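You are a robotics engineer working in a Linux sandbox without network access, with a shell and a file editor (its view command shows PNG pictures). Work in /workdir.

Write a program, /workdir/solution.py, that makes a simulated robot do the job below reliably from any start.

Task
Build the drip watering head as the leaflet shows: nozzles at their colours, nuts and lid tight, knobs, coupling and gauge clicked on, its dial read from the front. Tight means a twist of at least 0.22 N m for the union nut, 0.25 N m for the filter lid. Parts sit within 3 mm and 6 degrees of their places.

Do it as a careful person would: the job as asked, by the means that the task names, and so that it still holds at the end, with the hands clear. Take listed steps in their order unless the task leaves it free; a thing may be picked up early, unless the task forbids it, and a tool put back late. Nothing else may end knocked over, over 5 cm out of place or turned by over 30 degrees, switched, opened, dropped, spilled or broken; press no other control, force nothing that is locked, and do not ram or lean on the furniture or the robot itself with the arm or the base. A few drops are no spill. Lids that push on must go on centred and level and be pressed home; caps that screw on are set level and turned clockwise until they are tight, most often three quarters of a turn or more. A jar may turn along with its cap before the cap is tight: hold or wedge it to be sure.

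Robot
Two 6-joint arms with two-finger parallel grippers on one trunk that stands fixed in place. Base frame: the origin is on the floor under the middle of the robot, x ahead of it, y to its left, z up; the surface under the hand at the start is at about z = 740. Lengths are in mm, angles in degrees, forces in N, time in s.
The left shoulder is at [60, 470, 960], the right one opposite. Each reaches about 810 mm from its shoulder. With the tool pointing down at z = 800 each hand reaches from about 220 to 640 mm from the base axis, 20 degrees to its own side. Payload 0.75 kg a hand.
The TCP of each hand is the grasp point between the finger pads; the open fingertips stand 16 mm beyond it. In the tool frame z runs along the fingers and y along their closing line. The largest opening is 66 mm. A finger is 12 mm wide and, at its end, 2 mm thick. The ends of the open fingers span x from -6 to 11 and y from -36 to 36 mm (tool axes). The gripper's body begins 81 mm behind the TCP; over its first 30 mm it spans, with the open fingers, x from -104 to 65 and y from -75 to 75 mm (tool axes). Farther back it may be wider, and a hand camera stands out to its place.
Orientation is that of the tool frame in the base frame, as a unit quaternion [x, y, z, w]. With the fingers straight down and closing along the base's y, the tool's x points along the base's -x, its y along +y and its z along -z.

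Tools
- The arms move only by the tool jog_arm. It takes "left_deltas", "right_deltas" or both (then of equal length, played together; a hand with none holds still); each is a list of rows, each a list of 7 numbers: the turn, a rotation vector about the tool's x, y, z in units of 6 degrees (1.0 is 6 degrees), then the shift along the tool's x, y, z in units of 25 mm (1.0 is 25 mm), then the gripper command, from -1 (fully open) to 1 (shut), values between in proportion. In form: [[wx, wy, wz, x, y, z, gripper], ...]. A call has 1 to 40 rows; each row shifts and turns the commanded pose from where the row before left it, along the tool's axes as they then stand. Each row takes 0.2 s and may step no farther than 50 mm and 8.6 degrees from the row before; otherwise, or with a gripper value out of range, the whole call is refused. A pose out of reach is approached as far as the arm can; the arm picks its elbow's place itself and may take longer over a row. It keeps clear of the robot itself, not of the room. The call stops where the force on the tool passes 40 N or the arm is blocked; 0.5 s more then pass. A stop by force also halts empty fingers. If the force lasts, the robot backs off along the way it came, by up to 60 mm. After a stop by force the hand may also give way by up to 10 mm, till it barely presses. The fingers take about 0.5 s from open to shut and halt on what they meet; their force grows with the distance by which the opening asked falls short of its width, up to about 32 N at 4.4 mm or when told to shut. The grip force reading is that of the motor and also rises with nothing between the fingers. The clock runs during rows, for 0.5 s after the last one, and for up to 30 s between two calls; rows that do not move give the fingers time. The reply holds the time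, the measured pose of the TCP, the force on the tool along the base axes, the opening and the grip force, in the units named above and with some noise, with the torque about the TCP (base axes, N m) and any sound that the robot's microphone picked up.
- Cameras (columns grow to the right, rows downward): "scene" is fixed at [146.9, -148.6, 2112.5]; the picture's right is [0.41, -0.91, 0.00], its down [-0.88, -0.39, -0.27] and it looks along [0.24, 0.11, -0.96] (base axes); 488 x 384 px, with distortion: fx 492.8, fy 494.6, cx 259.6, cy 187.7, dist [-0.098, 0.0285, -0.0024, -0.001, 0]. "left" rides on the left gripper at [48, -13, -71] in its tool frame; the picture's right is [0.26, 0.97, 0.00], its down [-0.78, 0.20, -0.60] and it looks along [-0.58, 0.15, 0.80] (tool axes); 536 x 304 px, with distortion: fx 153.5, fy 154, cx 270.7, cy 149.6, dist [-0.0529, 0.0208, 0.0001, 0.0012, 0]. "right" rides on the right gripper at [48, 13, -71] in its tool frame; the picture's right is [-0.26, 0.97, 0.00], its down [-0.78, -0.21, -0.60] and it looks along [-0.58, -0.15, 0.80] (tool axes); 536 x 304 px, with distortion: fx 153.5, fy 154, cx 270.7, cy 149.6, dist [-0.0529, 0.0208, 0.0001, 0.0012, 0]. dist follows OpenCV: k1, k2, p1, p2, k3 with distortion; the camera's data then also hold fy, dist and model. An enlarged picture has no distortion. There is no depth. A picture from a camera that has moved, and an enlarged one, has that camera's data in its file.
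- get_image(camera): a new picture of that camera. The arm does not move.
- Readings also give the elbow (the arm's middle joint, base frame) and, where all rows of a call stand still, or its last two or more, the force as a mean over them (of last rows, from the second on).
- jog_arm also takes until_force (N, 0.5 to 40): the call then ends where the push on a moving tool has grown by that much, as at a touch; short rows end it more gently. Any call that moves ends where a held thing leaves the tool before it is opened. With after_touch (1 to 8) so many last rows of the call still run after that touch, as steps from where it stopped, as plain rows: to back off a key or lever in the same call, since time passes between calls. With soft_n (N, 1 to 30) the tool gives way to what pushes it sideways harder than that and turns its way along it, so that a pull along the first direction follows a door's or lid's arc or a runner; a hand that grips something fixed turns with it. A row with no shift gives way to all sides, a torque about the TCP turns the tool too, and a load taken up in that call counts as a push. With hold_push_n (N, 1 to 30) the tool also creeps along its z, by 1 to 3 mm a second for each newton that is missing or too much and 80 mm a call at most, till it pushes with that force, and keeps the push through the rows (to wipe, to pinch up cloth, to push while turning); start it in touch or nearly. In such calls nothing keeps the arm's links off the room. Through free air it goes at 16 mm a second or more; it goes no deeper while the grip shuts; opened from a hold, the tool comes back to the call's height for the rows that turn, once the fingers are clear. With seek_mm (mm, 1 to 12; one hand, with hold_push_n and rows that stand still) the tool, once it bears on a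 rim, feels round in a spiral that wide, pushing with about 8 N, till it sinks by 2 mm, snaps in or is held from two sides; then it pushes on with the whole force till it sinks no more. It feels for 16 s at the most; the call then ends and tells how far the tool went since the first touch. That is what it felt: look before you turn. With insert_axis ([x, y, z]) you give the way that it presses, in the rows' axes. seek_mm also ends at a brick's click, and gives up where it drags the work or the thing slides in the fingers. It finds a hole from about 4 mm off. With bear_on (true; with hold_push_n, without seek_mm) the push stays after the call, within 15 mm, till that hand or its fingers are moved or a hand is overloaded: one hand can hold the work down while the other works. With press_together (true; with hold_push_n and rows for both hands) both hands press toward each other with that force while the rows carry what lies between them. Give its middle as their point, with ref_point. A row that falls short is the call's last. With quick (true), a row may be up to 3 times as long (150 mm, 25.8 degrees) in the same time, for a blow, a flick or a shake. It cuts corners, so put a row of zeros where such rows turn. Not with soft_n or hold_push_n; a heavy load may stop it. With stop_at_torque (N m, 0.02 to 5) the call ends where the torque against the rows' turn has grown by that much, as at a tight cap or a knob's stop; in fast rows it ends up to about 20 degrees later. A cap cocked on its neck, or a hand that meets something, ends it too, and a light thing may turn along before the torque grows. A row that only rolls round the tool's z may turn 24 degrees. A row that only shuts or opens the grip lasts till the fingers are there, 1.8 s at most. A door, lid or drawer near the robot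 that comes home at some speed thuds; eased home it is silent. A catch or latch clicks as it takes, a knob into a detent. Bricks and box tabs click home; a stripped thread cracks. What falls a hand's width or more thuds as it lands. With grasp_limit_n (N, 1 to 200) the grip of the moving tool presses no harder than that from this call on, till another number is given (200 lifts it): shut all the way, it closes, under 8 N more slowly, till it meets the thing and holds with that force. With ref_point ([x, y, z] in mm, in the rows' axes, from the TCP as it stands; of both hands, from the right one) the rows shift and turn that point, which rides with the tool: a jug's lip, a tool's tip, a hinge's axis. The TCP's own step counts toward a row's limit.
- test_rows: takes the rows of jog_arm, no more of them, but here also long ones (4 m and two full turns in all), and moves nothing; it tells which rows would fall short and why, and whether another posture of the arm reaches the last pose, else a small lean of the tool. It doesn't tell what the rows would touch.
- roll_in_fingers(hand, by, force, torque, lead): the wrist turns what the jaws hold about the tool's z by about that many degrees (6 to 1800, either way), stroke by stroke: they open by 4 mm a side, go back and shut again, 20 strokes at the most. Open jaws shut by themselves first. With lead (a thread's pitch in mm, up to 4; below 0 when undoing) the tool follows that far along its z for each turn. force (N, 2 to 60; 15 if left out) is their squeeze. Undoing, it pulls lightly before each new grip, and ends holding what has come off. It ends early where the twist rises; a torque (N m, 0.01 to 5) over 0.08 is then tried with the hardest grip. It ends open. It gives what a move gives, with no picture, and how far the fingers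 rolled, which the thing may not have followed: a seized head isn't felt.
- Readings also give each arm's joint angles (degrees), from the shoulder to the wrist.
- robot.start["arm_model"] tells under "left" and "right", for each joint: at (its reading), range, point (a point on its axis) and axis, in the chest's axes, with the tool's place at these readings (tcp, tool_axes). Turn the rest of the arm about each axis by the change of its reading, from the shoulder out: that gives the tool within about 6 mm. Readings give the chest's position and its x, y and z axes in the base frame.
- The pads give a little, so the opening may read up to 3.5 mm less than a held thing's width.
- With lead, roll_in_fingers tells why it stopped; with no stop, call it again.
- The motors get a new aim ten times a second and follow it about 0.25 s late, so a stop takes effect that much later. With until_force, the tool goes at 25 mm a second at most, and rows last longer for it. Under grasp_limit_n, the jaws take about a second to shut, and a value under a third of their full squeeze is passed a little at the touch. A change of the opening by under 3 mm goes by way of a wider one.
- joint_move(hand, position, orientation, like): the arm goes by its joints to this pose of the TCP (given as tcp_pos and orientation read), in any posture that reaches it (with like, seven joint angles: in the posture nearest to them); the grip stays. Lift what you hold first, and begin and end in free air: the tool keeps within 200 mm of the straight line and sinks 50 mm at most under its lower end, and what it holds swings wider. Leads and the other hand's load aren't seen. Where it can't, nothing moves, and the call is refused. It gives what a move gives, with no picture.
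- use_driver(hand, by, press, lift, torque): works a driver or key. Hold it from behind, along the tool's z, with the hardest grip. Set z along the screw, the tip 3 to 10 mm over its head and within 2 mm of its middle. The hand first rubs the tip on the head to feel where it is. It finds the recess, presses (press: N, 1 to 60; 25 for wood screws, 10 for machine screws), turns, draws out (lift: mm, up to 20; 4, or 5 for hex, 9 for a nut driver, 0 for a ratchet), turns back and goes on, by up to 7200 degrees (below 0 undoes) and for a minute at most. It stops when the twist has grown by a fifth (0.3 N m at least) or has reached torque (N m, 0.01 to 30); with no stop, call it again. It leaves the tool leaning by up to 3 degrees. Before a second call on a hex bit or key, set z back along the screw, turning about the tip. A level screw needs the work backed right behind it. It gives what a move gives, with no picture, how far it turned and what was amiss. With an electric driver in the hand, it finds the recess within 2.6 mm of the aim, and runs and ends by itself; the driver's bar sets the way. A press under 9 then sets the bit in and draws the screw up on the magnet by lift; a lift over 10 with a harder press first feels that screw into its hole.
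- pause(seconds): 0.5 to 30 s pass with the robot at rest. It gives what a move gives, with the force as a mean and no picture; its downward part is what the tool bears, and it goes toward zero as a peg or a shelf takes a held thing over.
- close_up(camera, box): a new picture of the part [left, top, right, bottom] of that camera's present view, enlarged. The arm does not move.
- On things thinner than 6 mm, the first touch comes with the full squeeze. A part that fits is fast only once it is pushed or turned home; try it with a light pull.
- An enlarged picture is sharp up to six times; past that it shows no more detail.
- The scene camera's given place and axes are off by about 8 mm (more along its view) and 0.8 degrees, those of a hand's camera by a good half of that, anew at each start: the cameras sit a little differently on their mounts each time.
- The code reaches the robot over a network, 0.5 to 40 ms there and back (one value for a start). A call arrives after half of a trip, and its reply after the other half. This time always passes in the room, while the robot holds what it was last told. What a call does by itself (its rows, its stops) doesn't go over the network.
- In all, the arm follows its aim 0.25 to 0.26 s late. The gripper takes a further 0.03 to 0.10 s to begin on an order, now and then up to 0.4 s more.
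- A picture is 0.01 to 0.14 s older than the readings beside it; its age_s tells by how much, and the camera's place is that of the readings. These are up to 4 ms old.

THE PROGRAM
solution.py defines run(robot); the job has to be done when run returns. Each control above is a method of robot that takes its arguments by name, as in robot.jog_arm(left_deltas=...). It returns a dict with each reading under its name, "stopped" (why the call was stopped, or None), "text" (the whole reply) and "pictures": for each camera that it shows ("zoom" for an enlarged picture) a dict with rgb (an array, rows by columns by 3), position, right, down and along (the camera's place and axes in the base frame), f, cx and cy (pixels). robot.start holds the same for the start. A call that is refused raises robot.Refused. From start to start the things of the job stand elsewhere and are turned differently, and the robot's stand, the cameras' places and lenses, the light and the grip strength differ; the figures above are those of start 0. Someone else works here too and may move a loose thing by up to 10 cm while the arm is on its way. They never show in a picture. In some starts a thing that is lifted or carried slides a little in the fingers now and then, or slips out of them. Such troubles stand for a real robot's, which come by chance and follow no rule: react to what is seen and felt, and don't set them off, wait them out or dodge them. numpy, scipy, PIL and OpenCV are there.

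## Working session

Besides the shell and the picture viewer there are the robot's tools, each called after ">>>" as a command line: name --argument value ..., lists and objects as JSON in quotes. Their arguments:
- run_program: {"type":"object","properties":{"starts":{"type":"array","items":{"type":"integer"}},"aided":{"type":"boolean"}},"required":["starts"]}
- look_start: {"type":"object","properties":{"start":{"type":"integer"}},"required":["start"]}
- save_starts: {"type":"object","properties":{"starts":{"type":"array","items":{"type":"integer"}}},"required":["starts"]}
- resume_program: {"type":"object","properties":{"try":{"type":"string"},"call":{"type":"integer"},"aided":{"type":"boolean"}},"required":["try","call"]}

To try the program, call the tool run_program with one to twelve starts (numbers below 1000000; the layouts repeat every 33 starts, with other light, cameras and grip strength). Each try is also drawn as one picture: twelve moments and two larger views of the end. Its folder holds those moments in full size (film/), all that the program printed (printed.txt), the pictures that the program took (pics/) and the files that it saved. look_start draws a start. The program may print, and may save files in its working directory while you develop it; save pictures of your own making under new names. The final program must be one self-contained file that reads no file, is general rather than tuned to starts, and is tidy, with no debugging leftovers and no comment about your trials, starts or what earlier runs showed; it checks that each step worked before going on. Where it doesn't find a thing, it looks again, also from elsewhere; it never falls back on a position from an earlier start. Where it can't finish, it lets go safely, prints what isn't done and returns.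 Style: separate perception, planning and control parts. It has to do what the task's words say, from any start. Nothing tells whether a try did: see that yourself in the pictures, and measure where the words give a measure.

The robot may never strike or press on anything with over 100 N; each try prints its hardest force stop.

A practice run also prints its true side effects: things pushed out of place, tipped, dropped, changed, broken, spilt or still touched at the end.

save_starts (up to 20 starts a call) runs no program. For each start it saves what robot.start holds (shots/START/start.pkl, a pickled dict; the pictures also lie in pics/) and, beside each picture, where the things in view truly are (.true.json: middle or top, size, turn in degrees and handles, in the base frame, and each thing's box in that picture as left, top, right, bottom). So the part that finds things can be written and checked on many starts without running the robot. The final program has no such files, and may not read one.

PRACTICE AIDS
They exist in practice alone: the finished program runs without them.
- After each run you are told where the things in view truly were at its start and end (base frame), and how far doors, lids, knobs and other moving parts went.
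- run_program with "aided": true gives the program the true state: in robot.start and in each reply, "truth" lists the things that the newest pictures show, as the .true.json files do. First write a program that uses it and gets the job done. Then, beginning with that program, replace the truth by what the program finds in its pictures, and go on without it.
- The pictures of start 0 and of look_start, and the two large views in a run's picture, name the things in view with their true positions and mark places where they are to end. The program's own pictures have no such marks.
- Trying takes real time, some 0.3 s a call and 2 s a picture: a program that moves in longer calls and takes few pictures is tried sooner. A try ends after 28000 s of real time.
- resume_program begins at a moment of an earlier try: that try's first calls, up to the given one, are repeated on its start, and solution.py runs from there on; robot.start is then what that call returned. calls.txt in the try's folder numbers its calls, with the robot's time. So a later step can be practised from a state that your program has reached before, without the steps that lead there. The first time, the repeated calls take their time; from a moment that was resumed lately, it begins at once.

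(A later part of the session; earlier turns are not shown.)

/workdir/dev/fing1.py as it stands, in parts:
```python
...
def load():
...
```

View /workdir/dev/t.png

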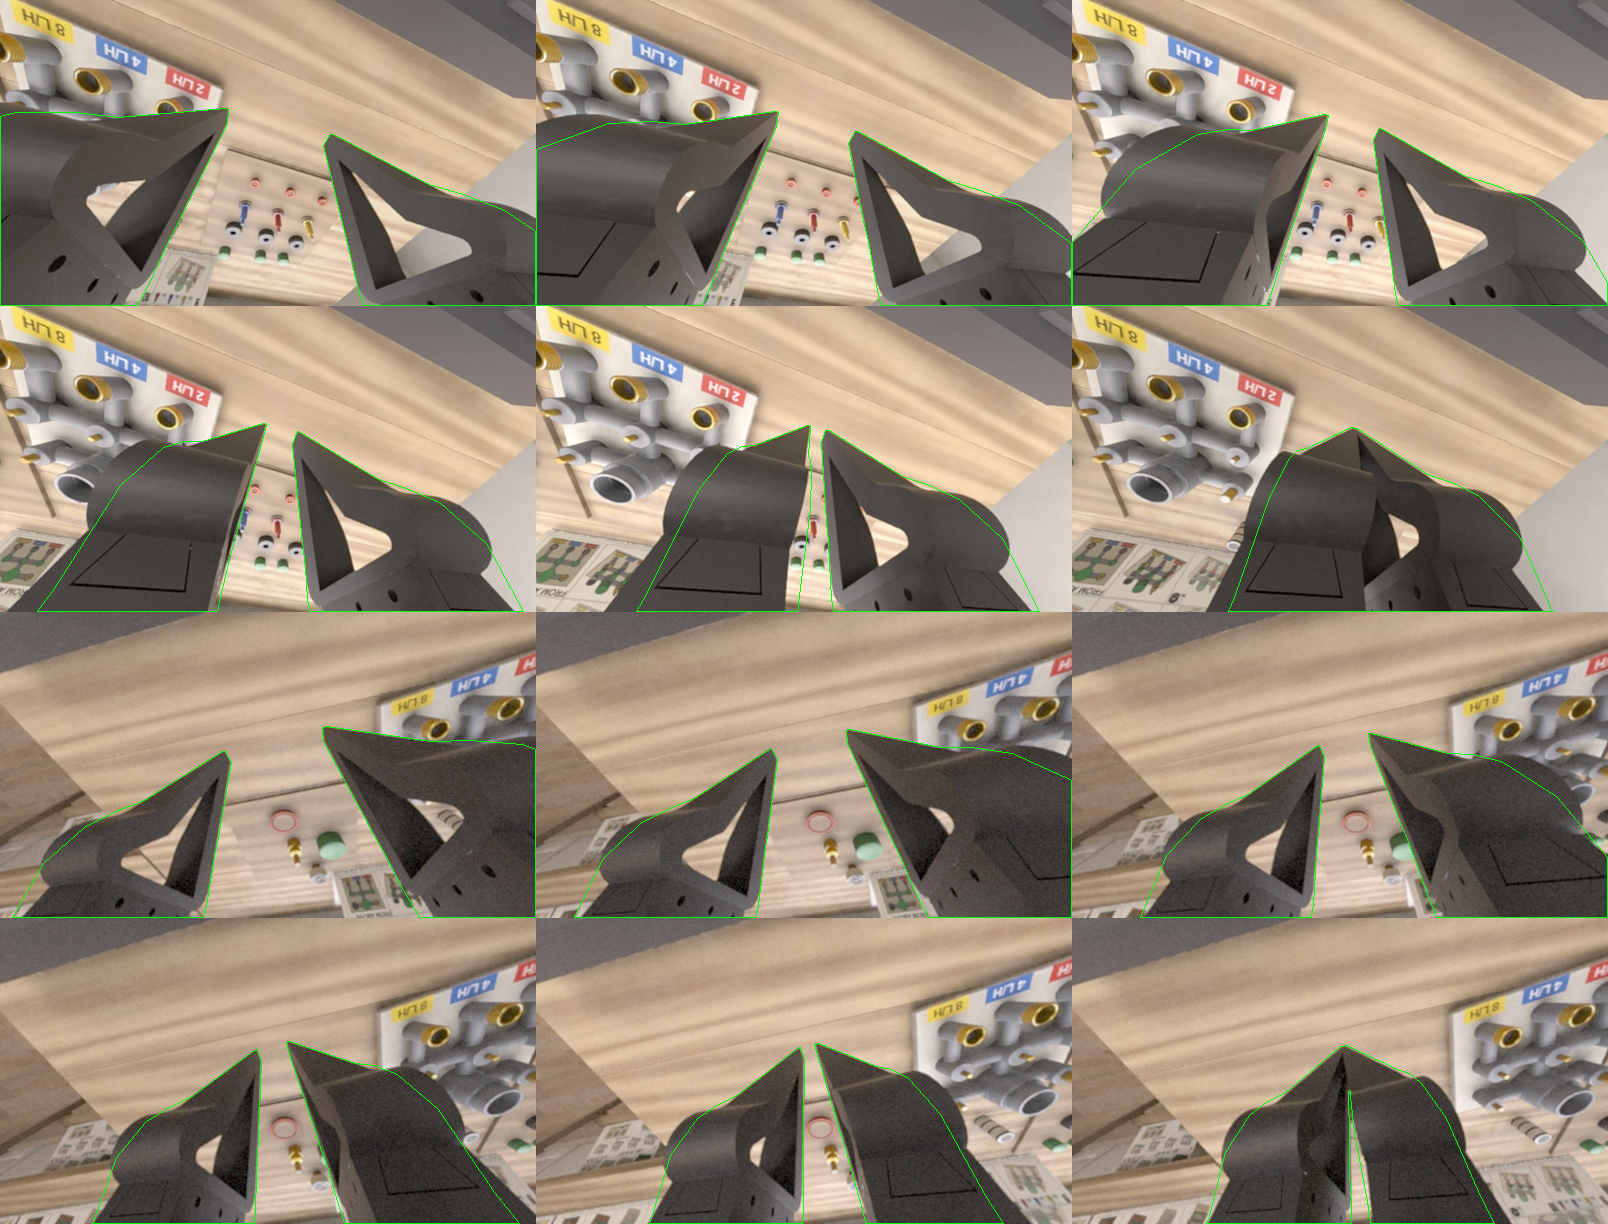

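```bash
cd /workdir
mkdir -p src; cat > src/10_geometry.py <<'EOF'
"""Builds the drip watering head that the leaflet shows.

Lengths are in mm, angles in degrees and forces in N. A pose is a 4 x 4 matrix in the base frame.
The parts of this file: geometry, models, perception, planning, control, the job.
"""
import itertools
from dataclasses import dataclass, field

import cv2
import numpy as np
from scipy.spatial import ConvexHull
from scipy.spatial.transform import Rotation

cv2.setNumThreads(1)

HANDS = ("left", "right")
UP = np.array([0.0, 0.0, 1.0])


class Trouble(Exception):
    """A step did not work; the caller may try again."""


# ======================================================================================
# Geometry
# ======================================================================================

def rot(vector):
    """The rotation matrix of a rotation vector."""
    return cv2.Rodrigues(np.radians(np.asarray(vector, float)))[0]


def rotvec(matrix):
    return Rotation.from_matrix(matrix).as_rotvec(degrees=True)


def pose(place=(0, 0, 0), turn=np.eye(3)):
    result = np.eye(4)
    result[:3, :3], result[:3, 3] = turn, place
    return result


def flat_pose(x, y, z, yaw=0.0):
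    return pose((x, y, z), rot(UP * yaw))


def inverse(a):
    return pose(-a[:3, :3].T @ a[:3, 3], a[:3, :3].T)


def carry(a, points):
    return np.asarray(points, float) @ a[:3, :3].T + a[:3, 3]


def shifted(a, by):
    return pose(a[:3, 3] + by, a[:3, :3])


def moved(a, twist):
    """The pose shifted by twist[:3] and turned about its own origin by twist[3:], in base axes."""
    return pose(a[:3, 3] + twist[:3], rot(twist[3:]) @ a[:3, :3])


def twist_between(a, b):
    return np.r_[b[:3, 3] - a[:3, 3], rotvec(b[:3, :3] @ a[:3, :3].T)]


def length(vector):
    return np.linalg.norm(vector, axis=-1)


def unit(vector):
    return vector / (length(vector)[..., None] + 1e-12)


def heading(vector):
    return np.degrees(np.arctan2(vector[1], vector[0]))


def wrap(angle):
    return (angle + 180) % 360 - 180


def turn_onto(a, b):
    """The shortest rotation vector that takes direction a to direction b."""
    axis = np.cross(a, b)
    return unit(axis) * np.degrees(np.arctan2(length(axis), a @ b))


def angle_between(a, b):
    return np.degrees(np.arctan2(length(np.cross(a, b)), a @ b))


def tool_turn(yaw, pitch=0.0):
    """Fingers down, pitched forward toward the heading yaw, with the camera behind them."""
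    return rot(UP * yaw) @ rot((0, -pitch, 0)) @ np.diag([-1.0, 1.0, -1.0])


class Kinematics:
    """One arm's chain of six joints."""

    JOINTS = [0, 1, 3, 4, 5, 6]

    def __init__(self, model, chest):
        self.zero = np.array(model["at"])[self.JOINTS]
        self.limits = np.array(model["range"])[self.JOINTS]
        self.points = np.array(model["point"])[self.JOINTS] + chest
        self.axes = unit(np.array(model["axis"])[self.JOINTS])
        self.tool = pose(model["tcp"] + chest, Rotation.from_matrix(np.transpose(model["tool_axes"])).as_matrix())
        self.shoulder = self.points[1]
        self.wrist = carry(inverse(self.tool), self.points[4])

    def chain(self, angles):
        """The tool's pose, and a point and the direction of each joint's axis."""
        frame, points, axes = np.eye(4), [], []
        for axis, point, angle in zip(self.axes, self.points, angles - self.zero):
            points.append(carry(frame, point))
            axes.append(frame[:3, :3] @ axis)
            turn = rot(axis * angle)
            frame = frame @ pose(point - turn @ point, turn)
        return frame @ self.tool, np.array(points), np.array(axes)

    def forward(self, angles):
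        return self.chain(angles)[0]

    def jacobian(self, angles, local=(0, 0, 0)):
        """The tool's pose, and the twist of a point of the tool for one degree of each joint."""
        tool, points, axes = self.chain(angles)
        return tool, np.vstack([np.radians(np.cross(axes, carry(tool, local) - points)).T, axes.T])

    def backward(self, goal, angles):
        """The joint angles near the given ones that reach a pose, or None."""
        for _ in range(40):
            tool, jacobian = self.jacobian(angles)
            error = twist_between(tool, goal)
            if length(error) < 0.005:
                return angles
            step = np.linalg.solve(jacobian.T @ jacobian + 1e-4 * np.eye(6), jacobian.T @ error)
            angles = angles + step * min(1.0, 20 / np.abs(step).max())
        return None

    def weight_torques(self, angles):
        """About how many N m the arm's own weight puts on each joint."""
        tool, points, axes = self.chain(angles)
        middles = [0.3 * points[1] + 0.7 * points[2], (points[2] + points[4]) / 2, carry(tool, (-15, 0, -130))]
        torques = np.zeros(6)
        for joint, first in ((1, 0), (2, 1), (3, 2), (4, 2)):
            arm = np.sum(middles[first:] - points[joint], axis=0)
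            torques[joint] = np.cross(arm, -0.0088 * UP) @ axes[joint]
        return torques
EOF
python3 -c "
import pickle; p=pickle.load(open('dev/par2.pkl','rb')); print({k:round(float(v),2) for k,v in p.items()})"; cat dev/ba2.py | head -60
```

```text
{'zt': 15.0, 'cx': 78.0, 'yo': -58.3, 'ys': 1.64, 'yh': 65.76, 'ro': 13.28, 'zo': 56.41, 'ri': 10.63, 'rob': 12.97, 'zob': 46.3, 'rv': 14.94, 'zv': 47.26, 'rs': 3.45, 'zs': 58.14, 'rc': 15.66, 'zc': 45.57, 'rcs': 7.3, 'zcs': 63.59, 'rg': 13.57, 'zg': 45.45, 'rgs': 4.41, 'zgs': 57.59, 'rn': 23.65, 'rni': 20.53, 'zn': 78.38, 'rh': 28.88, 'zh': 61.4, 'rhb': 28.74, 'zp': 27.34, 'rp': 11.07, 'rq': 9.03, 'lw': 27.81, 'ly0': -96.32, 'ly1': -77.24, 'W': 119.39, 'H': 99.47, 'y0': 0.0}
import sys;sys.path.insert(0,'dev')
from edge0 import *
cv2.setNumThreads(1)
par=pickle.load(open('dev/par.pkl','rb'))
for k in par: par[k]*=78/78.55
for k in par:
    if k[0]=='z': par[k]+=1.05
par.update(cx=78,yo=-58.3,ri=10.8,ro=13)
sh=plate(par)
polys=[np.array(p)/1.7 for p in([(375,180),(372,205),(200,500),(0,517),(-200,517),(-200,150),(0,175),(120,200)],[(553,225),(541,242),(555,350),(590,500),(620,517),(1100,517),(1100,340),(740,330)])]
def mask(v,h):
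    m=np.zeros(v.rgb.shape[:2],np.uint8)
    for p in polys:
        n=(p-[270.7,149.6])/153.5
        if h=='right': n=n*[-1,1]
        cv2.fillPoly(m,[np.round(n*v.f+v.c).astype(np.int32)],1)
    return cv2.distanceTransform(1-m,cv2.DIST_L2,3)<0.06*v.f
out=[];obs=[]
for s in (11,44,29):
    L=pickle.load(open(f'runs/007_start{s}/log.pkl','rb'))
    t=[t for t in L[0][2]['truth'] if t['name']=='manifold plate'][0]; W=T(Rz(t['yaw']),t['centre'][:2]+[740])
    last=None;off={}
    for n,a,r in L:
        if n=='jog_arm': last=r
        if n!='close_up': continue
        h=a['camera'];v=View(r['pictures']['zoom']);m=mask(v,h); X=inv(v.pose)@W
        X1=search(v,sh,X,m); X1,q,H=fit(v,sh,X1,m,sig=(8,6,4,3,2,1.5,1))
        E=W@inv(X1)@inv(v.pose); tcp=np.array(last[h+'_tcp_pos'])
        if s==11: print(s,h,round(q,2),ap(E,tcp)-tcp,np.degrees(logr(E[:3,:3])),np.array(last[h+'_joint angles']))
        out.append(dict(s=s,h=h,q=q,X=X1,H=H,cam=v.pose,r={k:x for k,x in last.items() if k not in('truth','text')},W=W)); obs.append([v,X1,m,q])
pickle.dump(out,open('dev/cal.pkl','wb'))
good=[o for o in obs if o[3]>np.percentile([o[3] for o in obs],35)][::2]
for sg in(1.5,1): par=bundle(good,plate,par,['cx','y0','ys','zt'],sg,iters=3)
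pickle.dump(par,open('dev/par2.pkl','wb'))
```

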